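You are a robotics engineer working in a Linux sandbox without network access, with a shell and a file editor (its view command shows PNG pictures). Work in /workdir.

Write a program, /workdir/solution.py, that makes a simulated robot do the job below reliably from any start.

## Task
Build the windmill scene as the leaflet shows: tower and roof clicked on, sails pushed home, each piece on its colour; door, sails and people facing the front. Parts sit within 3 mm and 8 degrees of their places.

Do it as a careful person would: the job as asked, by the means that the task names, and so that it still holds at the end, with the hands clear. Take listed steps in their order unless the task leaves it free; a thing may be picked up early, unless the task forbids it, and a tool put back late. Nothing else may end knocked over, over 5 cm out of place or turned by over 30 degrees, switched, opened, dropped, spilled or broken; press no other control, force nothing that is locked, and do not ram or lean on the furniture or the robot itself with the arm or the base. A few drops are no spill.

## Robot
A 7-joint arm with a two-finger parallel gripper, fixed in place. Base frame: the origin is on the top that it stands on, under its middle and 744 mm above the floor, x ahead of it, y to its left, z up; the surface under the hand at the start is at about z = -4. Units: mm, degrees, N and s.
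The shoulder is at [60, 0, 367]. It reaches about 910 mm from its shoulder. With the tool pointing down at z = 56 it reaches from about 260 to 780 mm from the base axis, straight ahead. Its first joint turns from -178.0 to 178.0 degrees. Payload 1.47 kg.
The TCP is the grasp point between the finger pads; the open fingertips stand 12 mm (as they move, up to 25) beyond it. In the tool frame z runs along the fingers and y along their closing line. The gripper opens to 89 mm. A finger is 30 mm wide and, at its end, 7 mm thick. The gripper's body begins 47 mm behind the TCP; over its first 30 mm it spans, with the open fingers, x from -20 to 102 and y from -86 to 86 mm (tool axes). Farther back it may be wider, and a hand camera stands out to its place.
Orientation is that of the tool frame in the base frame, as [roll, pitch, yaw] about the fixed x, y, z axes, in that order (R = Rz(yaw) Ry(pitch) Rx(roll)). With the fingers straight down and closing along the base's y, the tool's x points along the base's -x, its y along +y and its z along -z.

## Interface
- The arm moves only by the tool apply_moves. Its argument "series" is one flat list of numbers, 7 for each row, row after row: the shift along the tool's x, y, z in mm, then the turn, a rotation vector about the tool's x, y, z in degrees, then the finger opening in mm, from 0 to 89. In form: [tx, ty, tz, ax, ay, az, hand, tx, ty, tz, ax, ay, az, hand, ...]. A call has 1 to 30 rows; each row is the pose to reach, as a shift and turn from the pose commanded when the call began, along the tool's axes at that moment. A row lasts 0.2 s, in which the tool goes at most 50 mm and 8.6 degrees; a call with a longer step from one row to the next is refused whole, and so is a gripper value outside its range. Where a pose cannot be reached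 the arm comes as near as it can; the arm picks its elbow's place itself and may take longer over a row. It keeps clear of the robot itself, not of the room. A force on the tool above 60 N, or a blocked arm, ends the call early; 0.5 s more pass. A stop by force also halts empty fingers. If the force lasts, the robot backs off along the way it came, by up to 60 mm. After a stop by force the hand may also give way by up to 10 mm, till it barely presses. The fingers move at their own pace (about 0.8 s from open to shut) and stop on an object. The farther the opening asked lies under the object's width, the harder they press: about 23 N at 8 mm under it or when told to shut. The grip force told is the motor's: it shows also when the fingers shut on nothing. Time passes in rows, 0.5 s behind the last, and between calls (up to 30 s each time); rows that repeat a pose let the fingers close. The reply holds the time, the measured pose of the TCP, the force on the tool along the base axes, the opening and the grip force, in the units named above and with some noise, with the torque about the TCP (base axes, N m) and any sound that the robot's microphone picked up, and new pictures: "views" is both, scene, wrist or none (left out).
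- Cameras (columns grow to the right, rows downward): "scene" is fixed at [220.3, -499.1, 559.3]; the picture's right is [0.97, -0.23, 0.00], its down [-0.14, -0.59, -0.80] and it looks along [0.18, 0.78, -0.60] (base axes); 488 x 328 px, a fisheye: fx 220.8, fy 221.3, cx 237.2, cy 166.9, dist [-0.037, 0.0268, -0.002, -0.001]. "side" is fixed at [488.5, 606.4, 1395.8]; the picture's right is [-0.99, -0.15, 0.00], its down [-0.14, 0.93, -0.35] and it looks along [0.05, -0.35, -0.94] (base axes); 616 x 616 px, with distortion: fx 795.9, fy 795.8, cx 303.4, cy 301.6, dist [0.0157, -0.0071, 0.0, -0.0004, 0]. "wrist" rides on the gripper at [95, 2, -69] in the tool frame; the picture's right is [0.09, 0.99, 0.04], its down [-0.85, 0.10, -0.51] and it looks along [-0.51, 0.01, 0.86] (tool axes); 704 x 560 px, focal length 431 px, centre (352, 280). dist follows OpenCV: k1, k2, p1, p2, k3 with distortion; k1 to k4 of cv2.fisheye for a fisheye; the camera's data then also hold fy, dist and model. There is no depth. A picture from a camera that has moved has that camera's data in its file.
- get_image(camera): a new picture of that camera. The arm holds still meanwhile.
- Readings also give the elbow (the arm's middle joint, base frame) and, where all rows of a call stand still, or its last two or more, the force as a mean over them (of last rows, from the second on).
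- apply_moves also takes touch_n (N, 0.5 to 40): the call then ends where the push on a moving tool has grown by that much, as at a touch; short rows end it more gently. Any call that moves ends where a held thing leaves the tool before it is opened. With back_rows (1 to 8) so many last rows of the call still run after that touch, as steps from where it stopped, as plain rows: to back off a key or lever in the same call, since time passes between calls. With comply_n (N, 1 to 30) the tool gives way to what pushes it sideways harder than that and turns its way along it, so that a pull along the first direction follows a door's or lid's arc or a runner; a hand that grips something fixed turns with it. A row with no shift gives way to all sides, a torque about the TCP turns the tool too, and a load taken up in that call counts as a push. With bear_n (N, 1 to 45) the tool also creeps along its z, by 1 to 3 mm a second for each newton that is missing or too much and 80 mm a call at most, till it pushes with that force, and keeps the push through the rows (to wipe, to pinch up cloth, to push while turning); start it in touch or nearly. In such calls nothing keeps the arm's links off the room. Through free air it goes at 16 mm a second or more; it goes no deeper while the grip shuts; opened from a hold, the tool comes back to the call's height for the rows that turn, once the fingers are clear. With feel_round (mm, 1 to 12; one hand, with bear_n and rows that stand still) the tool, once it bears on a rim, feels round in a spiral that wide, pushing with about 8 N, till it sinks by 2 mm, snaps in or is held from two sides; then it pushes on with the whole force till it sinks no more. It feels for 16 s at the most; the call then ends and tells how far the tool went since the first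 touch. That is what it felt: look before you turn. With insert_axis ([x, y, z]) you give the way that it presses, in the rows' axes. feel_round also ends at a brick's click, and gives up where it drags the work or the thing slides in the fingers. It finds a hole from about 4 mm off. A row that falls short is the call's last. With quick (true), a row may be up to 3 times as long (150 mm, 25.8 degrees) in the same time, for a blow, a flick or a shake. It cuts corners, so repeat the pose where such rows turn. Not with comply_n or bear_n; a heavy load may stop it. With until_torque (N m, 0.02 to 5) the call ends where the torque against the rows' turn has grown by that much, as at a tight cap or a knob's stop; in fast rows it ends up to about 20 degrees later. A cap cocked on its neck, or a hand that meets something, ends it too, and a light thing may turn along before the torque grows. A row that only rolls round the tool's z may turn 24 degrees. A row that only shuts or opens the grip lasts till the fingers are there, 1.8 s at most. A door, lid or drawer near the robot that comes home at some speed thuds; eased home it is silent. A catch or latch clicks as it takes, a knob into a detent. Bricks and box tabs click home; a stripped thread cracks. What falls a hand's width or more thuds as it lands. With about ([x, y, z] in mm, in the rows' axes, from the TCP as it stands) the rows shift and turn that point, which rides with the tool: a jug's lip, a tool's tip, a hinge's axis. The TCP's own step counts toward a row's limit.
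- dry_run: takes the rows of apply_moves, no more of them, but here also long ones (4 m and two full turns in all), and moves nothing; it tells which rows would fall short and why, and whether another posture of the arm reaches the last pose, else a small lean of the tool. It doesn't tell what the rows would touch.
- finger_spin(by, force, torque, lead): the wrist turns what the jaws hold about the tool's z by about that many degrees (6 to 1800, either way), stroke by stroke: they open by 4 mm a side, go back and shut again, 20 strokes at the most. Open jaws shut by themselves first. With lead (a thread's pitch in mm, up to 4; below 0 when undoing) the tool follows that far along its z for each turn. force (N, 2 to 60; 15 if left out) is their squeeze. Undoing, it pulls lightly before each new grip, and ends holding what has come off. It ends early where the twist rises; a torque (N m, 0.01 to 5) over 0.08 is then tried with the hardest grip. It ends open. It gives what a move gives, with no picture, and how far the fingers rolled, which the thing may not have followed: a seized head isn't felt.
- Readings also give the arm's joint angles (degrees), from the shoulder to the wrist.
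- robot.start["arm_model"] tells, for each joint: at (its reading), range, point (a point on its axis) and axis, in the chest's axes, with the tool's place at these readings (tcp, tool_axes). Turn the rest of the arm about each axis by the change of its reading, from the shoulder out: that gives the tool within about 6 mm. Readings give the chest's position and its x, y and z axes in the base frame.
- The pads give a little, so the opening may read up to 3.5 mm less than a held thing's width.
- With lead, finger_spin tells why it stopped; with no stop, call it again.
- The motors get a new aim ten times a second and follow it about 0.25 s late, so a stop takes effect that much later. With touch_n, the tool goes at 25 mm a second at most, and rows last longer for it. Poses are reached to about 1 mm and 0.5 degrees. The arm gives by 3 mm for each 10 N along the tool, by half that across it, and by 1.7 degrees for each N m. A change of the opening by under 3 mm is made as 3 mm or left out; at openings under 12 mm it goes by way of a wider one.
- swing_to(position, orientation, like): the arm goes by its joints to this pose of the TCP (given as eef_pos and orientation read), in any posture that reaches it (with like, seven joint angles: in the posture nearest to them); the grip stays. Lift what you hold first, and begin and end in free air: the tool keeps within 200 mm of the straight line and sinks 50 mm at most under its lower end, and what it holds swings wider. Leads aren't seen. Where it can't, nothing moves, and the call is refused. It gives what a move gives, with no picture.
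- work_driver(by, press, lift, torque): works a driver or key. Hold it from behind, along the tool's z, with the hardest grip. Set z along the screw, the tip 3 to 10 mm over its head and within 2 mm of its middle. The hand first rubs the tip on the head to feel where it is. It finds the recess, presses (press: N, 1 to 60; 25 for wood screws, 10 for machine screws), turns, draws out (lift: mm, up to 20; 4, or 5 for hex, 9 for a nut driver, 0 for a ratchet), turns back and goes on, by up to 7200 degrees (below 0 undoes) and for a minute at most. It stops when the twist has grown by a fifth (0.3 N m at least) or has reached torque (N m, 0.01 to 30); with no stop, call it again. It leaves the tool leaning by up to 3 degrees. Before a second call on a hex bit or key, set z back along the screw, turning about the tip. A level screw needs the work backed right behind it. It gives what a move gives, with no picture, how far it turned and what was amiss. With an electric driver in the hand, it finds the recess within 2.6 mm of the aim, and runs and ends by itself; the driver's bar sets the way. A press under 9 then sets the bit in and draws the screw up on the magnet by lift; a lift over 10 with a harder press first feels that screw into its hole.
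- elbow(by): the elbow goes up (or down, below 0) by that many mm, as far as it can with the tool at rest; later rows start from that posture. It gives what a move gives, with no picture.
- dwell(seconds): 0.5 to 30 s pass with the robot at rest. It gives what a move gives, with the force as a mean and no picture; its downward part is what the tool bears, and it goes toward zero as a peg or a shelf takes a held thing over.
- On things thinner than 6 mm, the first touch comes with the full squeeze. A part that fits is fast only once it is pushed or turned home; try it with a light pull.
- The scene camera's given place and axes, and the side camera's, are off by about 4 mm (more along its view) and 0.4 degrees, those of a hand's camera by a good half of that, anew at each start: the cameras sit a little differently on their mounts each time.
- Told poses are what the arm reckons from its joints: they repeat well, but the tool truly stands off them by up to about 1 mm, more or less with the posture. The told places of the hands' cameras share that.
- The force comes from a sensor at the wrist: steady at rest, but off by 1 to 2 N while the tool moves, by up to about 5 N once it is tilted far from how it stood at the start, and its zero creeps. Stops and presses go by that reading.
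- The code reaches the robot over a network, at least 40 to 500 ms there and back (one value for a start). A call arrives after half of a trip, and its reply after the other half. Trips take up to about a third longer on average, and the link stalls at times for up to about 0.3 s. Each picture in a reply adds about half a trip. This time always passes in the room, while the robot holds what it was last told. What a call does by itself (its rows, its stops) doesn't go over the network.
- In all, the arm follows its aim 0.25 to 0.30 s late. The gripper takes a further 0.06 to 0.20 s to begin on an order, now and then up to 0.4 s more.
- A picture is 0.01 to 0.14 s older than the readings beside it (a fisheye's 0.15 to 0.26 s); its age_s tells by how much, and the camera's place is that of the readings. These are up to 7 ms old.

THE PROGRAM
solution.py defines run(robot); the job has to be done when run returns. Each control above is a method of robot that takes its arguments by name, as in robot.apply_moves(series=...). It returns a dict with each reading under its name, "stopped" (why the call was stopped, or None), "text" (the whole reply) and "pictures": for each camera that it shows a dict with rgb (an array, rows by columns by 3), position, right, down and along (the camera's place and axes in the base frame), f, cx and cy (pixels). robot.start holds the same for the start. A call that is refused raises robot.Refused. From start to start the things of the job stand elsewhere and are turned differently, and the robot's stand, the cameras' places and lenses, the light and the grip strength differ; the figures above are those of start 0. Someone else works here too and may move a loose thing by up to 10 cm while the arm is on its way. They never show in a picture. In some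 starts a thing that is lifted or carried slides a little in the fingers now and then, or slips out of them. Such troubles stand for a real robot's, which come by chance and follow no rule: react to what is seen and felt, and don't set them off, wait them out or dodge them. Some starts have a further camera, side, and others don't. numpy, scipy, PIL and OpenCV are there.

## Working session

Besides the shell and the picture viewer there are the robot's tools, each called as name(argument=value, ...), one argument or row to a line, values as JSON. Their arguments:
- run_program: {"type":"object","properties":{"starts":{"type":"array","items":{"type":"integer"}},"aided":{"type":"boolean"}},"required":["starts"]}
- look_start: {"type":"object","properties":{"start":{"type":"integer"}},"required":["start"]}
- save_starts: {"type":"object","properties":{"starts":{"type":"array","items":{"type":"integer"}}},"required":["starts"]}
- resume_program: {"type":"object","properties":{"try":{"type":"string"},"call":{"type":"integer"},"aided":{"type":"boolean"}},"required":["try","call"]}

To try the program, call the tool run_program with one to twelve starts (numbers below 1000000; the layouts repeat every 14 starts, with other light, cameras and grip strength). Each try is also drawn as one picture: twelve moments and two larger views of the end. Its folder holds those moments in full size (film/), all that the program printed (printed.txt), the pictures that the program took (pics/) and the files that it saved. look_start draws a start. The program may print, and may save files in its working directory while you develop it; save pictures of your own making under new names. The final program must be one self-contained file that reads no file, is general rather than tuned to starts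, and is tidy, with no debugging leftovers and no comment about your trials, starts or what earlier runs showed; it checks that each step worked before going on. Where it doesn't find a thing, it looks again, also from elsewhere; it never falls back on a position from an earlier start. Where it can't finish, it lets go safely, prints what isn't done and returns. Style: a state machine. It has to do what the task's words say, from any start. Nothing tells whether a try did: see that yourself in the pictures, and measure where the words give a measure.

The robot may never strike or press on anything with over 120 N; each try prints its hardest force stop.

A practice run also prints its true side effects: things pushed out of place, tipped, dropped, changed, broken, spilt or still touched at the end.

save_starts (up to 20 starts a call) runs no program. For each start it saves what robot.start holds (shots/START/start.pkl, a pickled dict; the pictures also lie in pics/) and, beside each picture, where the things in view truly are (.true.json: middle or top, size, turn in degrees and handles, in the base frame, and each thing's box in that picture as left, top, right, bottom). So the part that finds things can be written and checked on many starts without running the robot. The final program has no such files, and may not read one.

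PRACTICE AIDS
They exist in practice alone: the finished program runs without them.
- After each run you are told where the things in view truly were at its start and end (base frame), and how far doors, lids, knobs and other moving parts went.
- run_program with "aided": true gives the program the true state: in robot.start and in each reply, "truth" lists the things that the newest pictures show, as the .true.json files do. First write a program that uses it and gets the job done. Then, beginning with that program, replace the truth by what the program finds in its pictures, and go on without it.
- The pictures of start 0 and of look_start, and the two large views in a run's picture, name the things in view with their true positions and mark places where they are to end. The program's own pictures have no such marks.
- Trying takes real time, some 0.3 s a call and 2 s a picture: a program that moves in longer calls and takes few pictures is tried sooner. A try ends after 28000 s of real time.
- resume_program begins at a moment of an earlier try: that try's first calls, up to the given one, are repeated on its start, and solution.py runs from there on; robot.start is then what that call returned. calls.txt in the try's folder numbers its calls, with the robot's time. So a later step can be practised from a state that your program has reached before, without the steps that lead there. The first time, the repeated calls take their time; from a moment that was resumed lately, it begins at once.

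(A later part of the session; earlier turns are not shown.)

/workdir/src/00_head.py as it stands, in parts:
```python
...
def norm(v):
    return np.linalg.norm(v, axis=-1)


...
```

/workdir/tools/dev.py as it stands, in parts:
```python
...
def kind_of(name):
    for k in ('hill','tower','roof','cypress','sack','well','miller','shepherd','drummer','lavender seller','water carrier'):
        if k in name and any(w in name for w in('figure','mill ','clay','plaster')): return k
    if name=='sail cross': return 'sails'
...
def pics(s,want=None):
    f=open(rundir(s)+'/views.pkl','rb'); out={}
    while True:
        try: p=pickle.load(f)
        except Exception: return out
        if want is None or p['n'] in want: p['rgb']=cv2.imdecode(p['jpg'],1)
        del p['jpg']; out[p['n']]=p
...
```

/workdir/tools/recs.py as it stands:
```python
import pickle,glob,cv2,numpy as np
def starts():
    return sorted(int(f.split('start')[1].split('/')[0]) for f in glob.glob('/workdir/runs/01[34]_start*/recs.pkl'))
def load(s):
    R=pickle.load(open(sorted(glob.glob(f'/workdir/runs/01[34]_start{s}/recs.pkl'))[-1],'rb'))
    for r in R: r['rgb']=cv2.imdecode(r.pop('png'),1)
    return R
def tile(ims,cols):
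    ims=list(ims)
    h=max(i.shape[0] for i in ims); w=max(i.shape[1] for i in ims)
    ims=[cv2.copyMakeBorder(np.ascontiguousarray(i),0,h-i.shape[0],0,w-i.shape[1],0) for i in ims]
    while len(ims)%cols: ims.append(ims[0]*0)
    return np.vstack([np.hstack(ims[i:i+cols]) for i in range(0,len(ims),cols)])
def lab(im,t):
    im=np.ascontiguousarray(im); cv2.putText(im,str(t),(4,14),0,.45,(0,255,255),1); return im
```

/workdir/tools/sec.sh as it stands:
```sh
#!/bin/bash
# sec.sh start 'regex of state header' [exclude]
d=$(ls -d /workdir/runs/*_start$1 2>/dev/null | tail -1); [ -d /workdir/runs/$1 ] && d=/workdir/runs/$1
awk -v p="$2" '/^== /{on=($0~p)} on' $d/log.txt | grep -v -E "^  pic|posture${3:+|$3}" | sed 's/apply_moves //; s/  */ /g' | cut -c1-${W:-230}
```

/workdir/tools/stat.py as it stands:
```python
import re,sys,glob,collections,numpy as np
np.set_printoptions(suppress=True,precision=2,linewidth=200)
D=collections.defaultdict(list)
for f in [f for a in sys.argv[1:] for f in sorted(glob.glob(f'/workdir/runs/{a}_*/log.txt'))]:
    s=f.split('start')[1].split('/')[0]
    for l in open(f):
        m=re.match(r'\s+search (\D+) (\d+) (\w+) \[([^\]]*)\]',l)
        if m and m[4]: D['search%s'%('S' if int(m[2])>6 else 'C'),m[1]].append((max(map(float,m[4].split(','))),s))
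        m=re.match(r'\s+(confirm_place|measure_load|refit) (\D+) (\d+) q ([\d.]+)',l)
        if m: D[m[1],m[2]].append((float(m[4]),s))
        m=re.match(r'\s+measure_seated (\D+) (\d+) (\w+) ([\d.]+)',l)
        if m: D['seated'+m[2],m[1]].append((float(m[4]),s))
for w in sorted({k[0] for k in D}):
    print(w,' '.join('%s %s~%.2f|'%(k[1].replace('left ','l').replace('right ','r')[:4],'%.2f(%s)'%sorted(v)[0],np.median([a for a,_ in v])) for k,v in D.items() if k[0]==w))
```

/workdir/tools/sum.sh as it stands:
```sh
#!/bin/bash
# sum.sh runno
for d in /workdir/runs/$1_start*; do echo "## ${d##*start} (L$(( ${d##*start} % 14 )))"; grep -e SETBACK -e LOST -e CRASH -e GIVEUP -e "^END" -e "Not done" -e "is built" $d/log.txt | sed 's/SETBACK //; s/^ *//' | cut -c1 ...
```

run_program(
  starts=[66,67,68,69,70,71,72,79],
  aided=true,
)

```text
start 66: the program ran to its end; ended at 933 s after 558 calls; force stops 0; side effects: none; picture: runs/020_start66/film.png
truly, at the start (base frame, mm): plaster hill middle [507.0, 115.0, 5.0], turned -134.0 degrees; sail cross middle [707.0, 325.0, 38.0], turned -35.0 degrees; clay cypress middle [367.0, -129.0, 50.0], turned -148.0 degrees; clay cypress middle [197.0, -151.0, 50.0], turned -115.0 degrees; brown shepherd figure middle [289.0, -24.0, 30.0], turned -92.0 degrees; red drummer figure middle [321.0, -99.0, 30.0], turned 88.0 degrees; clay well middle [255.0, 69.0, 8.0], turned 79.0 degrees; clay sack middle [507.0, -231.0, 16.0], turned 46.0 degrees; white miller figure middle [213.0, -51.0, 30.0], turned -58.0 degrees; purple lavender seller figure middle [340.0, -173.0, 30.0], turned -90.0 degrees; blue water carrier figure middle [430.0, -172.0, 30.0], turned 147.0 degrees; mill tower middle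 [460.0, 296.0, 21.0], turned -161.0 degrees; mill roof middle [554.0, 440.0, 28.0], turned -113.0 degrees
truly, at the end (base frame, mm): plaster hill middle [507.0, 115.0, 5.0], turned -134.0 degrees; sail cross middle [559.0, 154.0, 146.0], turned 7.0 degrees; clay cypress middle [445.0, -22.0, 67.0], turned -162.0 degrees; clay cypress middle [642.0, 180.0, 67.0], turned -32.0 degrees; brown shepherd figure middle [530.0, 67.0, 47.0], turned -134.0 degrees; red drummer figure middle [487.0, 23.0, 47.0], turned -135.0 degrees; clay well middle [425.0, 34.0, 26.0], turned 167.0 degrees; clay sack middle [569.0, 251.0, 34.0], turned -76.0 degrees; white miller figure middle [457.0, 139.0, 47.0], turned -135.0 degrees; purple lavender seller figure middle [413.0, 95.0, 47.0], turned -133.0 degrees; blue water carrier figure middle [371.0, 51.0, 47.0], turned -133.0 degrees; mill tower middle [577.0, 135.0, 69.0], turned -134.0 degrees; mill roof middle [577.0, 135.0, 157.0], turned -135.0 degrees

start 67: the program ran to its end; ended at 982 s after 595 calls; force stops 0; side effects: none; picture: runs/020_start67/film.png
truly, at the start (base frame, mm): plaster hill middle [198.0, 460.0, 12.0], turned 15.0 degrees; sail cross middle [403.0, 736.0, 32.0], turned -8.0 degrees; clay cypress middle [143.0, 315.0, 58.0], turned -117.0 degrees; clay cypress middle [447.0, 39.0, 58.0], turned -57.0 degrees; brown shepherd figure middle [417.0, 198.0, 37.0], turned 112.0 degrees; red drummer figure middle [377.0, 263.0, 37.0], turned 46.0 degrees; clay well middle [330.0, 158.0, 15.0], turned 120.0 degrees; clay sack middle [280.0, 187.0, 23.0], turned -120.0 degrees; white miller figure middle [160.0, 100.0, 37.0], turned -69.0 degrees; purple lavender seller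 figure middle [350.0, 308.0, 37.0], turned 23.0 degrees; blue water carrier figure middle [409.0, 318.0, 37.0], turned -135.0 degrees; mill tower middle [192.0, 632.0, 28.0], turned -166.0 degrees; mill roof middle [117.0, 764.0, 35.0], turned 63.0 degrees; leaflet middle [559.0, 391.0, 133.0], turned -87.0 degrees
truly, at the end (base frame, mm): plaster hill middle [199.0, 464.0, 12.0], turned 15.0 degrees; sail cross middle [134.0, 457.0, 155.0], turned -166.0 degrees; clay cypress middle [325.0, 551.0, 75.0], turned -150.0 degrees; clay cypress middle [47.0, 478.0, 75.0], turned 88.0 degrees; brown shepherd figure middle [205.0, 518.0, 55.0], turned 15.0 degrees; red drummer figure middle [265.0, 534.0, 55.0], turned 18.0 degrees; clay well middle [313.0, 492.0, 33.0], turned 33.0 degrees; clay sack middle [74.0, 378.0, 41.0], turned -163.0 degrees; white miller figure middle [232.0, 417.0, 55.0], turned 15.0 degrees; purple lavender seller figure middle [291.0, 433.0, 55.0], turned 14.0 degrees; blue water carrier figure middle [352.0, 449.0, 55.0], turned 14.0 degrees; mill tower middle [128.0, 483.0, 77.0], turned 13.0 degrees; mill roof middle [128.0, 483.0, 166.0], turned 14.0 degrees

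start 68: the program ran to its end; ended at 899 s after 551 calls; force stops 0; side effects: none; picture: runs/020_start68/film.png
truly, at the start (base frame, mm): plaster hill middle [359.0, 396.0, 4.0], turned -95.0 degrees; sail cross middle [432.0, 713.0, 35.0], turned -29.0 degrees; clay cypress middle [419.0, 52.0, 47.0], turned -73.0 degrees; clay cypress middle [435.0, 97.0, 47.0], turned -85.0 degrees; brown shepherd figure middle [553.0, 96.0, 27.0], turned -178.0 degrees; red drummer figure middle [294.0, 53.0, 27.0], turned -157.0 degrees; clay well middle [377.0, -21.0, 7.0], turned -29.0 degrees; clay sack middle [359.0, 139.0, 15.0], turned -128.0 degrees; white miller figure middle [257.0, 24.0, 27.0], turned -127.0 degrees; purple lavender seller figure middle [406.0, 191.0, 27.0], turned -159.0 degrees; blue water carrier figure middle [470.0, 362.0, 27.0], turned 96.0 degrees; mill tower middle [179.0, 386.0, 19.0], turned 27.0 degrees; mill roof middle [194.0, 497.0, 26.0], turned -38.0 degrees; leaflet middle [619.0, 391.0, 132.0], turned -95.0 degrees
truly, at the end (base frame, mm): plaster hill middle [360.0, 397.0, 4.0], turned -95.0 degrees; sail cross middle [375.0, 457.0, 138.0], turned 82.0 degrees; clay cypress middle [421.0, 527.0, 63.0], turned 9.0 degrees; clay cypress middle [395.0, 257.0, 63.0], turned -94.0 degrees; brown shepherd figure middle [404.0, 375.0, 44.0], turned -96.0 degrees; red drummer figure middle [399.0, 316.0, 44.0], turned -97.0 degrees; clay well middle [347.0, 288.0, 23.0], turned 134.0 degrees; clay sack middle [324.0, 536.0, 31.0], turned 96.0 degrees; white miller figure middle [307.0, 384.0, 44.0], turned -97.0 degrees; purple lavender seller figure middle [302.0, 326.0, 44.0], turned -95.0 degrees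; blue water carrier figure middle [296.0, 267.0, 44.0], turned -95.0 degrees; mill tower middle [399.0, 454.0, 65.0], turned -98.0 degrees; mill roof middle [399.0, 454.0, 149.0], turned -97.0 degrees

start 69: the program ran to its end; ended at 1614 s after 1100 calls; force stops 0; side effects: wm roof on the floor; wm sails on the floor; wm cypress1 is still touched; picture: runs/020_start69/film.png
truly, at the start (base frame, mm): plaster hill middle [310.0, 337.0, 6.0], turned -91.0 degrees; sail cross middle [392.0, 656.0, 32.0], turned -179.0 degrees; clay cypress middle [338.0, 29.0, 53.0], turned -65.0 degrees; clay cypress middle [478.0, 54.0, 53.0], turned -54.0 degrees; brown shepherd figure middle [262.0, -82.0, 32.0], turned 27.0 degrees; red drummer figure middle [413.0, 98.0, 32.0], turned 15.0 degrees; clay well middle [441.0, 287.0, 9.0], turned -30.0 degrees; clay sack middle [309.0, -62.0, 18.0], turned -3.0 degrees; white miller figure middle [182.0, 40.0, 32.0], turned 138.0 degrees; purple lavender seller figure middle [464.0, -25.0, 32.0], turned -74.0 degrees; blue water carrier figure middle [395.0, -43.0, 32.0], turned 121.0 degrees; mill tower middle [98.0, 421.0, 23.0], turned 113.0 degrees; mill roof middle [221.0, 576.0, 30.0], turned -6.0 degrees; leaflet middle [568.0, 336.0, 130.0], turned -88.0 degrees
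truly, at the end (base frame, mm): plaster hill middle [298.0, 372.0, 6.0], turned -83.0 degrees; sail cross middle [-535.0, -414.0, -714.0], turned 79.0 degrees; clay cypress middle [334.0, 525.0, 71.0], turned -58.0 degrees; clay cypress middle [69.0, 468.0, 53.0], turned 28.0 degrees; brown shepherd figure middle [352.0, 358.0, 50.0], turned -83.0 degrees; red drummer figure middle [359.0, 295.0, 50.0], turned -82.0 degrees; clay well middle [311.0, 253.0, 27.0], turned 175.0 degrees; clay sack middle [228.0, 512.0, 36.0], turned -125.0 degrees; white miller figure middle [246.0, 345.0, 50.0], turned -83.0 degrees; purple lavender seller figure middle [254.0, 282.0, 50.0], turned -85.0 degrees; blue water carrier figure middle [261.0, 219.0, 50.0], turned -82.0 degrees; mill tower middle [327.0, 442.0, 73.0], turned -83.0 degrees; mill roof middle [-565.0, 219.0, -721.0], turned 170.0 degrees; sail holder middle [342.0, 595.0, 18.0], turned -84.0 degrees; red cotton reel middle [186.0, 827.0, 15.0], turned -73.0 degrees; steel thimble middle [326.0, 765.0, 4.0], turned -56.0 degrees

start 70: the program ran to its end; ended at 1003 s after 543 calls; force stops 0; side effects: none; picture: runs/020_start70/film.png
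truly, at the start (base frame, mm): plaster hill middle [598.0, 98.0, 9.0], turned -137.0 degrees; sail cross middle [844.0, 283.0, 44.0], turned 41.0 degrees; clay cypress middle [428.0, -306.0, 57.0], turned -134.0 degrees; clay cypress middle [387.0, -175.0, 57.0], turned -144.0 degrees; brown shepherd figure middle [601.0, -93.0, 35.0], turned 136.0 degrees; red drummer figure middle [171.0, -75.0, 35.0], turned -166.0 degrees; clay well middle [402.0, 190.0, 13.0], turned 133.0 degrees; clay sack middle [432.0, -157.0, 21.0], turned 162.0 degrees; white miller figure middle [444.0, -77.0, 35.0], turned -90.0 degrees; purple lavender seller figure middle [504.0, 199.0, 35.0], turned 127.0 degrees; blue water carrier figure middle [450.0, 278.0, 35.0], turned 103.0 degrees; mill tower middle [573.0, 320.0, 27.0], turned -135.0 degrees; mill roof middle [507.0, 424.0, 34.0], turned 27.0 degrees
truly, at the end (base frame, mm): plaster hill middle [598.0, 98.0, 9.0], turned -137.0 degrees; sail cross middle [654.0, 136.0, 158.0], turned -136.0 degrees; clay cypress middle [745.0, 161.0, 75.0], turned -102.0 degrees; clay cypress middle [528.0, -44.0, 75.0], turned -126.0 degrees; brown shepherd figure middle [621.0, 47.0, 54.0], turned -137.0 degrees; red drummer figure middle [573.0, 1.0, 54.0], turned -137.0 degrees; clay well middle [508.0, 17.0, 31.0], turned -50.0 degrees; clay sack middle [671.0, 240.0, 40.0], turned -6.0 degrees; white miller figure middle [546.0, 126.0, 54.0], turned -135.0 degrees; purple lavender seller figure middle [499.0, 80.0, 54.0], turned -138.0 degrees; blue water carrier figure middle [451.0, 36.0, 54.0], turned -137.0 degrees; mill tower middle [673.0, 117.0, 77.0], turned -137.0 degrees; mill roof middle [673.0, 117.0, 170.0], turned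 -136.0 degrees

start 71: the program ran to its end; ended at 1324 s after 657 calls; force stops 0; side effects: none; picture: runs/020_start71/film.png
truly, at the start (base frame, mm): plaster hill middle [381.0, 226.0, 6.0], turned -23.0 degrees; sail cross middle [855.0, 177.0, 28.0], turned -26.0 degrees; clay cypress middle [208.0, -233.0, 47.0], turned -119.0 degrees; clay cypress middle [219.0, 62.0, 47.0], turned -137.0 degrees; brown shepherd figure middle [524.0, 44.0, 28.0], turned -129.0 degrees; red drummer figure middle [243.0, -127.0, 28.0], turned -108.0 degrees; clay well middle [393.0, -145.0, 9.0], turned -161.0 degrees; clay sack middle [197.0, -74.0, 16.0], turned -126.0 degrees; white miller figure middle [483.0, -289.0, 28.0], turned 166.0 degrees; purple lavender seller figure middle [302.0, -137.0, 28.0], turned 111.0 degrees; blue water carrier figure middle [296.0, 53.0, 28.0], turned -48.0 degrees; mill tower middle [567.0, 352.0, 21.0], turned -171.0 degrees; mill roof middle [544.0, 502.0, 27.0], turned -94.0 degrees; leaflet middle [655.0, -91.0, 131.0], turned -137.0 degrees
truly, at the end (base frame, mm): plaster hill middle [380.0, 224.0, 6.0], turned -24.0 degrees; sail cross middle [331.0, 256.0, 134.0], turned 155.0 degrees; clay cypress middle [517.0, 214.0, 63.0], turned -82.0 degrees; clay cypress middle [282.0, 319.0, 63.0], turned -25.0 degrees; brown shepherd figure middle [414.0, 258.0, 44.0], turned -26.0 degrees; red drummer figure middle [465.0, 235.0, 44.0], turned -24.0 degrees; clay well middle [475.0, 180.0, 25.0], turned -26.0 degrees; clay sack middle [245.0, 235.0, 32.0], turned 138.0 degrees; white miller figure middle [377.0, 174.0, 44.0], turned -25.0 degrees; purple lavender seller figure middle [428.0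, 151.0, 44.0], turned -25.0 degrees; blue water carrier figure middle [479.0, 129.0, 44.0], turned -24.0 degrees; mill tower middle [341.0, 278.0, 64.0], turned -24.0 degrees; mill roof middle [341.0, 278.0, 144.0], turned -24.0 degrees

start 72: the program ran to its end; ended at 1001 s after 564 calls; force stops 0; side effects: none; picture: runs/020_start72/film.png
truly, at the start (base frame, mm): plaster hill middle [549.0, -268.0, 5.0], turned 93.0 degrees; sail cross middle [732.0, -418.0, 35.0], turned -107.0 degrees; clay cypress middle [180.0, -331.0, 46.0], turned 178.0 degrees; clay cypress middle [105.0, -252.0, 46.0], turned -139.0 degrees; brown shepherd figure middle [122.0, -336.0, 27.0], turned 43.0 degrees; red drummer figure middle [-12.0, -493.0, 27.0], turned 27.0 degrees; clay well middle [127.0, -407.0, 8.0], turned -1.0 degrees; clay sack middle [394.0, -107.0, 15.0], turned 28.0 degrees; white miller figure middle [-4.0, -348.0, 27.0], turned 78.0 degrees; purple lavender seller figure middle [358.0, -320.0, 27.0], turned 98.0 degrees; blue water carrier figure middle [48.0, -292.0, 27.0], turned 103.0 degrees; mill tower middle [733.0, -253.0, 20.0], turned 83.0 degrees; mill roof middle [724.0, -66.0, 26.0], turned -118.0 degrees; leaflet middle [328.0, -562.0, 132.0], turned -178.0 degrees
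truly, at the end (base frame, mm): plaster hill middle [549.0, -268.0, 5.0], turned 93.0 degrees; sail cross middle [542.0, -326.0, 134.0], turned -86.0 degrees; clay cypress middle [508.0, -400.0, 62.0], turned 28.0 degrees; clay cypress middle [497.0, -141.0, 62.0], turned -134.0 degrees; brown shepherd figure middle [502.0, -253.0, 43.0], turned 92.0 degrees; red drummer figure middle [500.0, -197.0, 43.0], turned 93.0 degrees; clay well middle [546.0, -163.0, 24.0], turned -42.0 degrees; clay sack middle [602.0, -396.0, 31.0], turned 27.0 degrees; white miller figure middle [596.0, -249.0, 43.0], turned 92.0 degrees; purple lavender seller figure middle [594.0, -193.0, 43.0], turned 93.0 degrees; blue water carrier figure middle [591.0, -137.0, 43.0], turned 93.0 degrees; mill tower middle [519.0, -328.0, 64.0], turned 93.0 degrees; mill roof middle [519.0, -328.0, 144.0], turned 92.0 degrees

start 79: the program ran to its end; ended at 929 s after 594 calls; force stops 0; side effects: none; picture: runs/020_start79/film.png
truly, at the start (base frame, mm): plaster hill middle [486.0, 142.0, 4.0], turned -129.0 degrees; sail cross middle [708.0, 319.0, 36.0], turned -131.0 degrees; clay cypress middle [364.0, -151.0, 48.0], turned -115.0 degrees; clay cypress middle [434.0, -291.0, 48.0], turned -123.0 degrees; brown shepherd figure middle [478.0, -103.0, 28.0], turned -54.0 degrees; red drummer figure middle [299.0, 276.0, 28.0], turned -119.0 degrees; clay well middle [210.0, 119.0, 7.0], turned 48.0 degrees; clay sack middle [336.0, 138.0, 15.0], turned 158.0 degrees; white miller figure middle [418.0, 329.0, 28.0], turned 94.0 degrees; purple lavender seller figure middle [293.0, -44.0, 28.0], turned -81.0 degrees; blue water carrier figure middle [320.0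, 214.0, 28.0], turned 130.0 degrees; mill tower middle [453.0, 429.0, 20.0], turned 175.0 degrees; mill roof middle [589.0, 353.0, 27.0], turned -34.0 degrees; leaflet middle [714.0, 3.0, 115.0], turned -130.0 degrees
truly, at the end (base frame, mm): plaster hill middle [491.0, 143.0, 4.0], turned -129.0 degrees; sail cross middle [537.0, 186.0, 144.0], turned 50.0 degrees; clay cypress middle [443.0, 2.0, 66.0], turned -100.0 degrees; clay cypress middle [619.0, 220.0, 66.0], turned -166.0 degrees; brown shepherd figure middle [518.0, 97.0, 45.0], turned -130.0 degrees; red drummer figure middle [480.0, 50.0, 45.0], turned -131.0 degrees; clay well middle [418.0, 56.0, 24.0], turned -174.0 degrees; clay sack middle [539.0, 283.0, 32.0], turned -93.0 degrees; white miller figure middle [439.0, 162.0, 45.0], turned -128.0 degrees; purple lavender seller figure middle [401.0, 114.0, 45.0], turned -130.0 degrees; blue water carrier figure middle [361.0, 67.0, 45.0], turned -129.0 degrees; mill tower middle [558.0, 169.0, 67.0], turned -129.0 degrees; mill roof middle [558.0, 169.0, 155.0], turned -130.0 degrees
```

```bash
cd /workdir && tools/sum.sh 020; python tools/stat.py 020; grep "SITS" runs/020_*/log.txt | grep -E "False" | cut -c15-120; cat > tools/cnt.sh <<'E'
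for d in /workdir/runs/$1_start*; do echo -n "${d##*start} "; grep "^== " $d/log.txt | awk '{print $2}' | sort | uniq -c | awk '$2!="MAP"&&$2!="FINISH"{printf "%s:%s ",substr($2,1,4),$1}'; echo "feel $(grep -c FEEL $d/log.txt) noroute $(grep -c 'no route' $d/log.txt) refused $(grep -c REFUSED $d/log.txt)"; done
E
chmod +x tools/cnt.sh; bash tools/cnt.sh 020
```

```text
## 66 (L10)
The scene is built.|END calls [557, 116] t 701 cpu 59|

## 67 (L11)
The scene is built.|END calls [594, 122] t 712 cpu 67|

## 68 (L12)
The scene is built.|END calls [551, 121] t 667 cpu 55|

## 69 (L13)
LOST hill confirm_host|trim: the hill is no longer where it was|LOST sails check|check: the sails is not in its place|LOST tower check|check: the tower is not in its place|LOST left cypress check|check: the left cypress is not in its place|seat: the part slipped from the fingers|recover: the part slipped from the fingers|9 park: the part slipped from the fingers|Not done: tower, roof, sails, left cypress, right cypress, drummer, shepherd, sack, well, water carrier, laven|END calls [1100, 307] t 1228 cpu 117|

## 70 (L0)
The scene is built.|END calls [543, 116] t 717 cpu 58|

## 71 (L1)
pick: the part slipped from the fingers|LOST roof recover|pick: the part slipped from the fingers|LOST drummer recover|The scene is built.|END calls [643, 147] t 874 cpu 60|

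## 72 (L2)
The scene is built.|END calls [564, 125] t 726 cpu 54|

## 79 (L9)
pick: the fingers did not close on the well|LOST well watch|inspect: the well is no longer where it was|The scene is built.|END calls [593, 134] t 674 cpu 61|

confirm_place towe 0.63(69)~0.72| roof 0.68(69)~0.79| sail 0.45(79)~0.55| lcyp 0.69(79)~0.78| rcyp 0.75(72)~0.79| drum 0.63(69)~0.69| shep 0.70(67)~0.72| sack 0.58(79)~0.63| well 0.57(72)~0.69| wate 0.58(72)~0.67| lave 0.70(66)~0.74| mill 0.55(69)~0.64|
measure_load towe 0.22(66)~0.48| roof 0.40(68)~0.62| sail 0.27(79)~0.38| lcyp 0.23(69)~0.55| rcyp 0.45(66)~0.58| drum 0.47(70)~0.59| shep 0.28(79)~0.54| sack 0.28(69)~0.39| well 0.25(72)~0.48| wate 0.52(71)~0.60| lave 0.58(66)~0.63| mill 0.34(67)~0.57|
refit hill 0.21(69)~0.63| towe 0.00(67)~0.45| roof 0.00(66)~0.64|
searchC towe 0.59(69)~0.69| roof 0.69(66)~0.77| sail 0.51(71)~0.54| lcyp 0.65(69)~0.78| rcyp 0.70(69)~0.78| drum 0.50(69)~0.65| shep 0.60(67)~0.66| sack 0.57(66)~0.62| well 0.61(66)~0.71| wate 0.62(72)~0.71| lave 0.58(79)~0.70| mill 0.60(70)~0.63|
searchS towe 0.21(69)~0.71| roof 0.68(66)~0.77| sail 0.19(69)~0.60| lcyp 0.63(69)~0.76| rcyp 0.69(66)~0.70| drum 0.48(69)~0.60| shep 0.59(69)~0.69| sack 0.59(69)~0.61| well 0.54(66)~0.60| wate 0.52(69)~0.62| lave 0.64(67)~0.69| mill 0.49(67)~0.59|
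seated2 towe 0.11(69)~0.50| roof 0.60(68)~0.64| sail 0.11(69)~0.46| lcyp 0.01(69)~0.66| rcyp 0.69(79)~0.74| drum 0.49(79)~0.60| shep 0.50(69)~0.59| sack 0.31(69)~0.45| well 0.48(69)~0.59| wate 0.61(69)~0.66| lave 0.58(69)~0.66| mill 0.57(66)~0.61|
seated4 towe 0.10(69)~0.43| roof 0.02(69)~0.65| sail 0.10(69)~0.47| lcyp 0.01(69)~0.69| rcyp 0.00(69)~0.69| drum 0.03(69)~0.61| shep 0.10(69)~0.61| sack 0.11(69)~0.52| well 0.00(69)~0.60| wate 0.02(69)~0.61| lave 0.04(69)~0.68| mill 0.07(69)~0.67|
68/log.txt:   SITS drummer False [-0.5 -0.4  1. ] [-0.1 -0.1 -7.3]
69/log.txt:   SITS sails False [-2.4  1.1 -0.6] [-2.2 -3.  -9.4]
69/log.txt:   SITS sails False [-1.   0.7 -0.2] [-1.7 -1.3 -8.7]
72/log.txt:   SITS sails False [ 2.  -0.1 -0.3] [ 1.7  2.2 -8.5]
72/log.txt:   SITS sails False [ 1.4 -0.2 -0.3] [ 1.6  2.  -7.9]
66 CHEC:14 INSP:13 PARK:1 PICK:13 PRES:2 REVI:1 SEAT:12 feel 0 noroute 0 refused 1
67 CHEC:14 INSP:14 PARK:2 PICK:14 PRES:2 REVI:1 SEAT:12 feel 0 noroute 0 refused 1
68 CHEC:15 INSP:13 PARK:1 PICK:14 PRES:2 REVI:1 SEAT:13 feel 0 noroute 0 refused 0
69 CHEC:18 INSP:14 PARK:10 PICK:14 PRES:2 RECO:14 REVI:2 SEAR:10 SEAT:13 TRIM:1 feel 5 noroute 0 refused 0
70 CHEC:14 INSP:13 PARK:1 PICK:13 PRES:2 REVI:1 SEAT:12 feel 0 noroute 0 refused 0
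71 CHEC:14 INSP:15 PARK:1 PICK:15 PRES:2 RECO:2 REVI:1 SEAR:2 SEAT:12 feel 1 noroute 1 refused 14
72 CHEC:16 INSP:13 PARK:1 PICK:13 PRES:2 REVI:2 SEAT:12 TRIM:1 feel 0 noroute 0 refused 0
79 CHEC:14 INSP:15 PARK:1 PICK:14 PRES:2 RECO:2 REVI:1 SEAR:1 SEAT:12 feel 0 noroute 0 refused 1
```

```bash
cd /workdir && awk '/^== CHECK miller/{on=1} on' runs/020_start69/log.txt | head -50 | sed 's/apply_moves //; s/  */ /g' | cut -c1-190; grep -n -E "posture|thud|heard|REFUSED" runs/020_start69/log.txt | cut -c1-200 | head -20; W=170 tools/sec.sh 72 TRIM; grep "SITS sails" runs/020_start72/log.txt
```

```text
== CHECK miller call 553 t 662 cpu 58
 pic 110 call 556 [103.9 317.9 148.6] az -180 el 32
 pic 111 call 558 [113. 437.7 169.8] az 140 el 32
 refit hill 2 q 0.44 [1.9 3.1 0.2] [-0. -0. -0.8] ERR [ 3.3 -1.8 1.2] yaw -0.1 tilt 0.0/0
 measure_seated miller 2 True 0.58 ERR [ 0.5 -0.9 0.2] yaw -0.2 tilt 0.6/0
 SITS miller True [-0. -1.8 0.4] [ 0.6 0. -0.1]
== REVIEW miller call 558 t 666 cpu 58
 pic 112 call 560 [125.6 493.8 241.8] az 140 el 35
 pic 113 call 562 [173. 216.6 266.2] az -140 el 47
 pic 114 call 564 [191.3 291. 294.4] az -160 el 60
 pic 115 call 567 [534.1 335.8 223.8] az 0 el 35
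 refit hill 4 q 0.50 [-0.9 -2.6 0.9] [ 0. -0. 0.5] ERR [ 0.7 -0.8 2.2] yaw 0.4 tilt 0.0/0
 measure_seated tower 4 True 0.43 ERR [ 1.3 -0.9 0.6] yaw -2.3 tilt 0.4/0
 SITS tower True [ 0.6 0.4 -0.2] [ 0.3 -0.2 -1.7]
 measure_seated roof 4 True 0.6 ERR [ 1.3 -0. 1.2] yaw -1.1 tilt 0.4/0
 SITS roof True [-0.7 0.2 -0.8] [-0.2 -0.4 -0.5]
 measure_seated sails 4 True 0.43 ERR [1.6 0.3 0.7] yaw 12.0 tilt 92.3/92
 SITS sails False [-2.4 1.1 -0.6] [-2.2 -3. -9.4]
 measure_seated left cypress 4 True 0.58 ERR [ 0.3 -0.1 -0.3] yaw 0.0 tilt 0.9/0
 SITS left cypress True [-0.8 0.6 -0.8] [-0.6 -0.7 -0. ]
 measure_seated right cypress 4 True 0.7 ERR [ 0.8 -2.2 -0.5] yaw 0.0 tilt 0.1/0
 SITS right cypress True [-0.8 -0.4 -1. ] [-0.1 0.1 0. ]
 measure_seated drummer 4 True 0.53 ERR [ 0.5 -2.4 0.6] yaw 0.8 tilt 0.3/0
 SITS drummer True [ 0.1 0.9 -0.1] [ 0.2 -0.2 1.4]
 measure_seated shepherd 4 True 0.56 ERR [ 0.6 -1.2 0.3] yaw -0.5 tilt 0.2/0
 SITS shepherd True [ 0.6 0.4 -0.4] [0.1 0.1 0.1]
 measure_seated sack 4 True 0.44 ERR [ 0.5 -0.3 0.2] yaw 0.0 tilt 0.4/0
 SITS sack True [-0.4 1.1 -0.7] [ 0.3 0.2 -0. ]
 measure_seated well 4 True 0.46 ERR [ 1.1 -2.1 0.3] yaw 0.0 tilt 0.5/0
 SITS well True [-0.6 0.2 -0.8] [ 0.5 -0. 0. ]
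 measure_seated water carrier 4 True 0.6 ERR [ 0.2 -2.3 0.5] yaw -0.1 tilt 0.2/0
 SITS water carrier True [ 0.6 0.6 -0.2] [-0.2 0.1 1.5]
 measure_seated lavender seller 4 True 0.57 ERR [-0.2 -2. 0.3] yaw -0.2 tilt 0.6/0
 SITS lavender seller True [-0.1 0.8 -0.3] [ 0.5 -0.2 -1.6]
 measure_seated miller 4 True 0.61 ERR [ 0.7 -1.3 0.4] yaw -0.2 tilt 0.3/0
 SITS miller True [ 0.8 0.8 -0.2] [ 0.3 0.1 -0.6]
== CHECK sails call 567 t 675 cpu 61
 pic 116 call 570 [144.5 401.4 247.4] az 180 el 32
 pic 117 call 573 [270.3 552.3 248.2] az 100 el 32
 refit hill 2 q 0.72 [ 0.9 0.2 -0.8] [-0. -0. -0.] ERR [ 1. -1.7 1.4] yaw 0.4 tilt 0.0/0
 refit tower 2 q 0.40 [-1.2 -0.2 -0.5] [-0. -0. 1.8] ERR [ 1.7 -0.8 -0.7] yaw -0.5 tilt 0.0/0
 refit roof 2 q 0.62 [ 0.2 -0.3 1.1] [-0. -0. -0.] ERR [ 1.6 -0.6 0.9] yaw 0.7 tilt 0.0/0
 measure_seated sails 2 True 0.45 ERR [ 1.7 -0.4 0.5] yaw 12.1 tilt 91.8/92
 SITS sails False [-1. 0.7 -0.2] [-1.7 -1.3 -8.7]
 SITS sails True [-1. 0.7 -0.2] [-1.7 -1.3 -8.7]
== TRIM sails call 573 t 681 cpu 62
 574 [ 0. 0. -0. -0. -0. -0. 0.] at [301.6, 443.3, 233.7] F [2.61, 0.85, 0.53] w 6.5 
 gripped 6.5 27.4 of 20.9
 576 swing_to [0 0 0 0 0 0 0] at [306.1, 440.2, 297.7] F [-1.0, 0.3, -0.9] w 4.3 pop
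 pic 118 call 577 [280.1 515.8 377.6] az 102 el 69
9:    posture [ 26.4  -1.6 -21.2 109.9  -0.4  71.8 150.3] [  5.   -1.6   0.  109.9   0.   71.6 150.1]
12:    posture [-34.1  -1.5 -20.6 109.8  -0.5  71.7 150.4] [-55.   -1.6   0.  109.9   0.   71.6 150.1]
15:    posture [-93.4  -1.5 -21.4 109.8  -0.4  71.9 150.4] [-115.    -1.6    0.   109.9    0.    71.6  150.1]
226:    posture [  3.1  -0.6  19.4 152.7 -31.3  51.1 -29.6] [ 28.4  -0.7  -6.1 152.7 -31.6  51.1 -29.3]
303:    posture [ 15.7  -0.6  24.3 138.5   0.3  41.8 -19.8] [ 40.   -0.6  -0.1 138.5  -0.2  42.  -19.2]
304:    posture [ 15.7   1.5  24.1 144.1  -1.1  34.3 -18.9] [ 40.    1.4  -0.1 144.1  -0.3  34.4 -19.2]
336:    posture [-19.7   1.4 -17.1 147.1  11.7  59.   11.4] [-37.5   1.5   0.6 146.8  11.   59.2  12. ]
441:    posture [ 22.4  -1.9 -15.3 151.4  34.2  49.   37. ] [  7.2  -1.8   0.1 151.3  34.5  49.4  36.9]
442:    posture [ 22.8   1.1 -14.8 150.   36.   47.8  35.7] [  7.4   1.1   0.4 150.   35.7  47.8  35.9]
481:    posture [ 15.9  -0.5 -16.9 154.5  92.8  11.2  65.3] [ -0.8  -0.5  -0.4 154.5  91.9  11.3  66.4]
601:    583 apply_moves [ 0.  0.  0.  0. -0.  0. 89.] at [-1.7, -394.9, 380.6] F [-0.03, 0.07, -0.06] w 88.7  thud, thud, thud, thud
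609:    posture [ 27.6  -1.7 -21.3 110.   -0.3  71.8 150.5] [  6.2  -1.6   0.  109.9   0.   71.6 150.1]
612:    posture [-37.5  -1.5 -16.  109.8  -0.3  71.8 150.5] [-53.8  -1.6   0.  109.9   0.   71.6 150.1]
615:    posture [-91.5  -1.8 -22.1 110.1  -0.7  71.4 150.9] [-113.8   -1.6    0.   109.9    0.    71.6  150.1]
619:    posture [-63.6  -2.4  -1.9 117.4  -9.9  65.1  93.7] [-49.1  -2.7 -16.1 117.4 -10.5  65.2  94.4]
638:    posture [ 39.7  -1.7 -19.4 110.   -0.5  71.7 150.4] [ 20.   -1.6   0.  109.9   0.   71.6 150.1]
641:    posture [-22.8  -1.7 -17.1 110.   -0.4  71.7 150.2] [-40.   -1.6   0.  109.9   0.   71.6 150.1]
644:    posture [-77.   -1.7 -22.5 109.8  -0.6  71.9 150.4] [-100.    -1.6    0.   109.9    0.    71.6  150.1]
646:    posture [-116.6   -1.7  -13.2  110.    -0.2   71.6  150. ] [-130.    -1.6    0.   109.9    0.    71.6  150.1]
648:    posture [-88.7  -2.2   4.5 113.4   0.7  69.4 134.5] [-73.8  -2.4  -9.9 113.6   0.   69.1 135.3]
== TRIM sails call 543 t 701 cpu 50
 544 [ 0. 0. -0. 0. 0. 0. 0.] at [585.0, -249.4, 237.5] F [0.54, 0.59, 0.31] w 0.0 
 gripped 0.0 22.8 of 18.2
 refit hill 1 q 0.81 [-0. -0.3 0. ] [ 0. -0. 0.2] ERR [0.9 0.3 1.3] yaw -0.8 tilt 0.0/0
 refit tower 0 q 0.00 [0. 0. 0.] [ 0. 0. -0.] ERR [ 0.3 0.7 -0.5] yaw -0.3 tilt 0.0/0
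 refit roof 1 q 0.81 [-0.1 0.5 -0.7] [-0. 0. -0.] ERR [-0.2 0.6 -0.1] yaw 0.1 tilt 0.0/0
 547 [-0. -0. 42. -0. 0. -0. 0.] at [556.8, -364.7, 226.8] F [0.07, 0.15, -0.03] w 0.0 
 548 [-4.8 9.2 16. 7.1 3.5 0.2 0. ] at [557.9, -371.6, 218.2] F [-0.1, 0.5, -0.4] w 0.0 stopped in row 12: tou 
 549 [ 4.6 -9. -50.7 -4.1 -2. -0.1 0. ] at [557.6, -360.4, 269.0] F [-0.2, 0.5, 0.0] w 0.0 
   SITS sails True [-0.3 -0.3 -0.5] [1.6 0.2 0.8]
   SITS sails False [ 2.  -0.1 -0.3] [ 1.7  2.2 -8.5]
   SITS sails False [ 1.4 -0.2 -0.3] [ 1.6  2.  -7.9]
   SITS sails True [ 1.4 -0.2 -0.3] [ 1.6  2.  -7.9]
   SITS sails True [ 1.2 -0.1 -0.2] [ 1.5  1.7 -2.4]
   SITS sails True [ 1.9 -0.8 -0.3] [ 2.1  2.4 -2.5]
```

View /workdir/runs/020_start69/film.png

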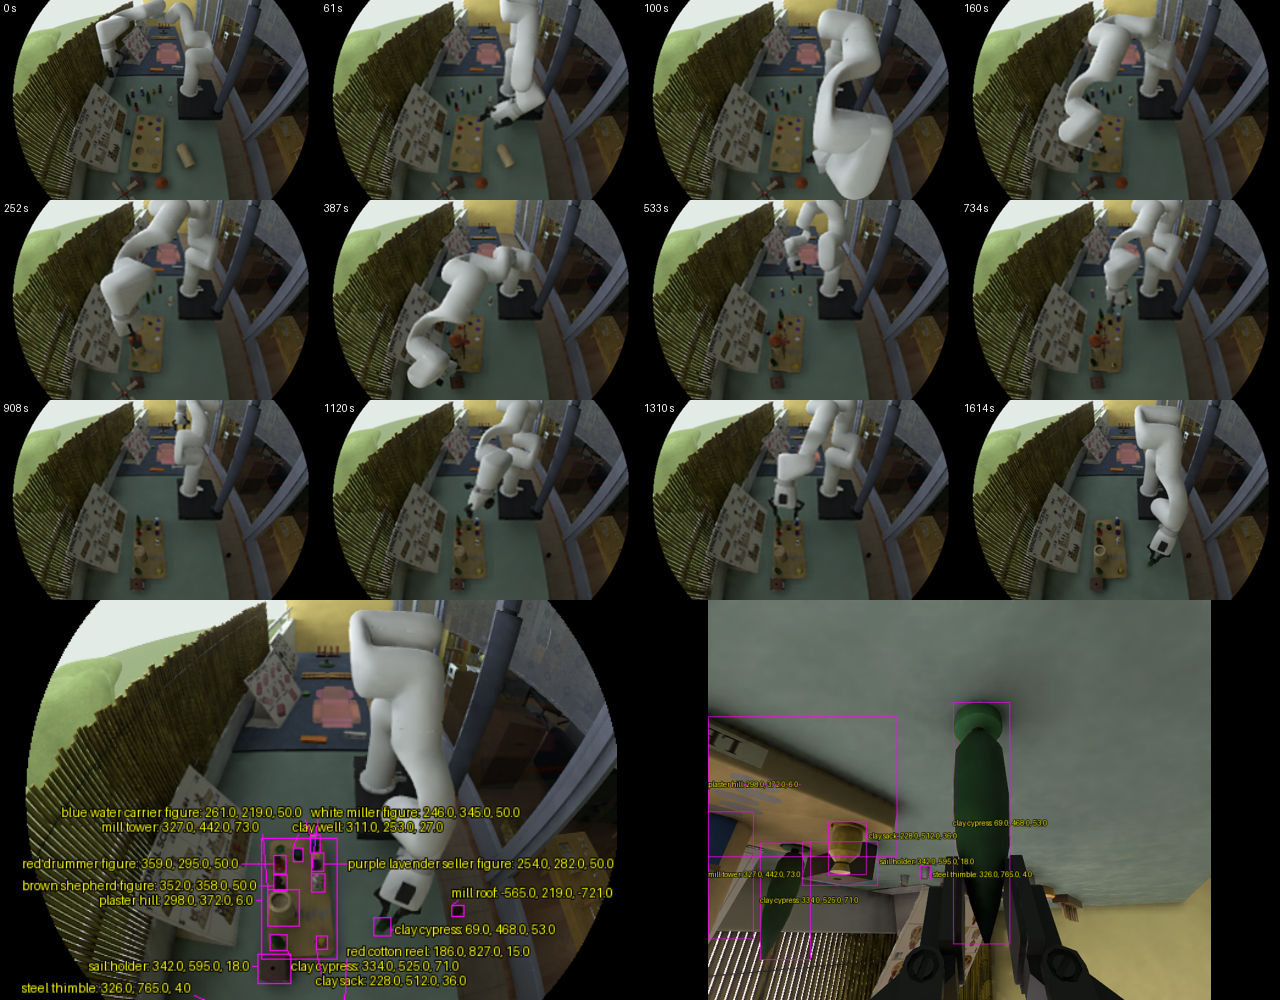

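```bash
cd /workdir && awk '/^== TRIM/{on=1} on' runs/020_start69/log.txt | grep -E "^== |refit hill|gripped|grip cost" | sed 's/apply_moves //; s/  */ /g; s/call.*//; s/tilt.*//' | cut -c1-110 | head -50 | tr '\n' '|'; echo; W=150 tools/sec.sh 79 'PICK well' | head -8;  grep REFUSED runs/020_start71/log.txt | cut -c1-250 | head -4; W=150 tools/sec.sh 71 'PICK (roof|drummer)' | head -40
```

```text
== TRIM sails | gripped 6.5 27.4 of 20.9| refit hill 1 q 0.21 [ 2.9 0.5 -0. ] [-0. -0. 0.6] ERR [ 10.4 -41.6 1.3] yaw -6.0 |== RECOVER sails |== SEARCH sails | refit hill 12 q 0.30 [ 8.4 -2.8 1.3] [0. 0. 6.6] ERR [ 7. -47.1 2.6] yaw 0.1 |== CHECK sails | refit hill 2 q 0.44 [ 2.6 -0.5 -0.2] [0. 0. 0.1] ERR [ 6.8 -49.7 2.4] yaw 0.2 |== RECOVER sails |== SEARCH sails |== SEARCH sails |== SEARCH sails |== REVIEW sails | refit hill 4 q 0.46 [ 0.3 -0.9 0. ] [-0. -0. 0.] ERR [ 6. -50.1 2.4] yaw 0.2 |== CHECK tower | refit hill 2 q 0.39 [ 0.6 -0.2 -1.6] [ 0. -0. 0.] ERR [ 5.9 -50.7 0.8] yaw 0.2 |== RECOVER tower |== SEARCH tower |== SEARCH tower |== SEARCH tower |== SEARCH tower |== SEARCH tower |== CHECK left cypress | refit hill 2 q 0.43 [ 0.6 -0.1 0.4] [ 0. 0. -0.1] ERR [ 5.8 -51.2 1.2] yaw 0.1 |== RECOVER left cypress |== SEARCH left cypress |== INSPECT left cypress |== PICK left cypress | grip cost 4.9 pitch 8 aside 2 h 36 spin -90 [ 32.1 -3.5 2. 147. 13.6 34.5 98.7]| gripped 26.8 27.9 of 28.6|== SEAT left cypress | refit hill 1 q 0.42 [ 3. 0.3 -0.1] [0. 0. 0.1] ERR [ 6.4 -54.2 1.1] yaw 0.3 | refit hill 2 q 0.48 [1.1 0. 0. ] [-0. 0. -0.] ERR [ 6.5 -55.4 1.1] yaw 0.2 | refit hill 1 q 0.38 [ 1.2 -2.8 0.1] [-0. 0. 0.5] ERR [ 6.9 -54.9 1.2] yaw -0.3 |== RECOVER left cypress |== RECOVER left cypress |== PARK left cypress |== RECOVER left cypress |== PARK left cypress |== RECOVER left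 cypress |== PARK left cypress |== RECOVER left cypress |== PARK left cypress |== RECOVER left cypress |== PARK left cypress |== RECOVER left cypress |== PARK left cypress |== RECOVER left cypress |== PARK left cypress |== RECOVER left cypress |
== PICK well call 404 t 486 cpu 42
 grip cost 2.6 pitch 17 aside 4 h 9 spin 30 [ 22.6 -14.6 10.7 170.6 16. 40.1 13.1]
 confirm_place well 1 q 0.76 [ 0.1 0.1 -0. ] [ 0. 0. -0.] ERR [ 0.5 -0.1 1.6] yaw 0.0 tilt 0.0/0
 410 [22.4 0. 73.2 -0. -0. -0. 39.1] at [213.6, 119.6, 33.5] F [0.24, 0.6, -0.27] w 39.2 
 gripped 0.0 20.7 of 27.1
SETBACK pick: the fingers did not close on the well
== PICK well call 453 t 529 cpu 47
 grip cost 3.2 pitch 30 aside 8 h 9 spin -30 [ 29.7 -6.7 7.3 165.8 42.2 43.5 27.2]
    REFUSED 464 swing_to it found no way there; nothing moved [ 22.6 -28.9  -3.6 173.7  31.8  40.4  38. ] {'position': [243.6, 228.3, 179.5], 'orientation': [-179.9, 30.0, -99.1], 'like': [59.9, -27.6, -5.8, 176.7, 71.1, 10.8, 85.0]}
    REFUSED 465 swing_to it found no way there; nothing moved [ 41.8 -28.4  -5.2 175.4  51.5  25.4  61.5] {'position': [243.6, 228.3, 179.5], 'orientation': [-179.9, 30.0, -99.1], 'like': [59.9, -27.6, -5.8, 176.7, 71.1, 10.8, 85.0]}
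    REFUSED 465 swing_to it found no way there; nothing moved [ 41.8 -28.4  -5.2 175.4  51.5  25.4  61.5] {'position': [252.8, 217.3, 180.2], 'orientation': [-174.7, 28.7, -83.2], 'like': [50.8, -28.0, -5.5, 176.0, 61.3, 18.1, 73.2]}
    REFUSED 465 swing_to it found no way there; nothing moved [ 41.8 -28.4  -5.2 175.4  51.5  25.4  61.5] {'position': [256.2, 208.6, 179.7], 'orientation': [-172.6, 27.5, -75.6], 'like': [46.3, -28.2, -5.4, 175.7, 56.4, 21.8, 67.4]}
== PICK roof call 138 t 217 cpu 21
 grip cost 0.8 pitch 8 aside 2 h 11 spin 0 [ 42.8 55. 2.7 69.7 4.2 49.4 135.5]
 confirm_place roof 1 q 0.85 [ 0.1 0.1 -0. ] [-0. -0. -0.] ERR [0.8 0.2 0.9] yaw 0.3 tilt 0.0/0
 144 [10.6 -0. 75.8 0. 0. -0. 67.6] at [544.8, 501.3, 34.4] F [0.08, -0.06, -0.01] w 67.9 
 gripped 54.2 27.3 of 55.6
 146 [ -3.8 0. -26.7 0. 0. -0. 0. ] at [550.9, 506.6, 81.5] F [-1.8, -2.6, 17.9] w 5.9 stopped in row 6: the held thing left the tool; the commanded p
SETBACK pick: the part slipped from the fingers
== PICK roof call 186 t 270 cpu 24
 grip cost 1.0 pitch -8 aside -2 h 11 spin 165 [ 44. 56. 1.8 68.2 2.8 48.8 -28.5]
 confirm_place roof 1 q 0.83 [-0. -0.3 -0. ] [ 0. -0. 0.] ERR [ 0.3 -0.5 0.8] yaw -0.3 tilt 0.0/0
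 192 [-10.6 0. 75.8 0. 0. -0. 67.6] at [548.9, 508.2, 33.8] F [0.0, -0.22, 0.34] w 67.6 
 gripped 54.2 27.9 of 55.6
== PICK drummer call 342 t 501 cpu 35
 grip cost 3.0 pitch 17 aside 4 h 27 spin 135 [-25.3 -19.1 1.2 168.3 -19.2 43.1 -36.9]
 confirm_place drummer 1 q 0.76 [-0.2 0.2 -0. ] [-0. 0. -0.] ERR [-0.1 -0.6 0.8] yaw 1.2 tilt 0.0/0
 347 [22.4 -0. 73.2 -0. 0. -0. 36.8] at [247.8, -126.4, 63.1] F [0.05, -0.76, 0.4] w 36.9 
 gripped 21.7 28.0 of 24.8
 350 [-18.4 0.2 -60.3 0. 0. -0. 0. ] at [247.7, -126.7, 95.3] F [-0.2, -0.8, 0.5] w 0.0 stopped in row 1: the held thing left the tool; the commanded 
SETBACK pick: the part slipped from the fingers
== PICK drummer call 384 t 547 cpu 39
 grip cost 3.6 pitch 17 aside 4 h 27 spin 135 [-23.9 -17.9 0.6 167.5 -21.2 42. -39.5]
 confirm_place drummer 1 q 0.76 [-0. 0.2 -0. ] [-0. -0. -0.] ERR [-0.8 -0.5 0.6] yaw 1.4 tilt 0.0/0
 389 [22.4 -0. 73.2 0. -0. 0. 36.8] at [256.2, -128.4, 62.7] F [0.08, -0.62, 0.46] w 37.2 
 gripped 21.7 28.4 of 24.8
```

```bash
cd /workdir/tools && cat > t30.py <<'E'
from dev import *
# things that moved while not being handled
for d in sorted(sum((glob.glob(f'/workdir/runs/{a}_*') for a in sys.argv[1:]),[])):
    P=pics(d,[]); last={}; line=''
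    for n,p in P.items():
        for t in p['truth'] or []:
            k=t['name']
            if 'centre' not in t or 'cyp' in k or not (kind_of(k) or 'holder' in k): continue
            if k in last and norm(np.subtract(t['centre'],last[k][0]))>12 and abs(t['centre'][2]-last[k][0][2])<3 and t['centre'][2]<80: line+=' | %s %d-%d(%s) by %.0f'%(kind_of(k),last[k][1],n,p['part'],norm(np.subtract(t['centre'],last[k][0])))
            last[k]=t['centre'],n
    print(d[-7:],line)
E
python t30.py 017 018 019 020 | cut -c1-200
```

```text
start42 
start43 
start44  | hill 58-59(sails) by 12 | tower 58-59(sails) by 15
start45  | tower 16-17(tower) by 51 | hill 56-57(sails) by 21 | tower 56-57(sails) by 26 | sails 191-192(sack) by 18
start46 
start47  | roof 31-32(roof) by 66
start48  | tower 16-17(tower) by 61
start49 
start50 
start51 
start52 
start53 
start54  | roof 31-32(roof) by 60
start55 
start56  | tower 16-17(tower) by 80
start57  | roof 31-32(roof) by 65 | roof 32-33(roof) by 23 | hill 62-63(sails) by 23 | tower 62-63(sails) by 29 | hill 106-107(sails) by 28 | tower 106-107(sails) by 35 | sails 201-202(miller) by 13 |
start58  | roof 30-31(roof) by 59 | roof 31-32(roof) by 40
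start59  | tower 16-17(tower) by 57
start60 
start61  | roof 36-37(roof) by 58
start62 
start63  | roof 30-31(roof) by 58 | roof 31-32(roof) by 18
start64  | roof 33-34(roof) by 99
start65 
start66 
start67 
start68 
start69  | hill 117-118(sails) by 38 | shepherd 117-118(sails) by 44 | drummer 117-118(sails) by 43 | well 117-118(sails) by 38 | sack 117-118(sails) by 41 | miller 117-118(sails) by 32 | lavender sel
start70 
start71 
start72 
start79  | well 88-89(well) by 76
```

```bash
cd /workdir/tools && python - <<'E'
from dev import *
P=pics('79',[])
for n in range(85,92): print(n,P[n]['part'],[(t['centre'],t['yaw'],t['tilt']) for t in P[n]['truth'] if 'well' in t['name']])
P=pics('64',[])
for n in range(32,36): print(n,P[n]['part'],[(t['centre'],t['yaw'],t['tilt']) for t in P[n]['truth'] if 'roof' in t['name']])
E
sed -n '409,418p' ../runs/020_start79/calls.txt | cut -c1-200; python show.py 79 88 89 size=600
```

```text
85 sack [([210.0, 119.0, 7.0], 48.0, 0)]
86 well [([210.0, 119.0, 7.0], 48.0, 0)]
87 well [([210.0, 119.0, 7.0], 48.0, 0)]
88 well [([210.0, 119.0, 7.0], 48.0, 0)]
89 well [([182.0, 190.0, 7.0], 47.0, 0)]
90 well []
91 well [([182.0, 190.0, 7.0], 47.0, 0)]
32 roof [([201.0, 314.0, 28.0], 5.0, 0)]
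33 roof [([201.0, 314.0, 28.0], 5.0, 0)]
34 roof [([127.0, 380.0, 28.0], 16.0, 0)]
35 roof [([127.0, 380.0, 28.0], 16.0, 0)]
409 647.1 s apply_moves
410 651.4 s apply_moves
411 653.0 s apply_moves
412 654.7 s apply_moves
413 656.2 s apply_moves
414 657.7 s swing_to
415 659.4 s apply_moves
416 659.5 s get_image
417 661.0 s swing_to
418 662.4 s swing_to
```

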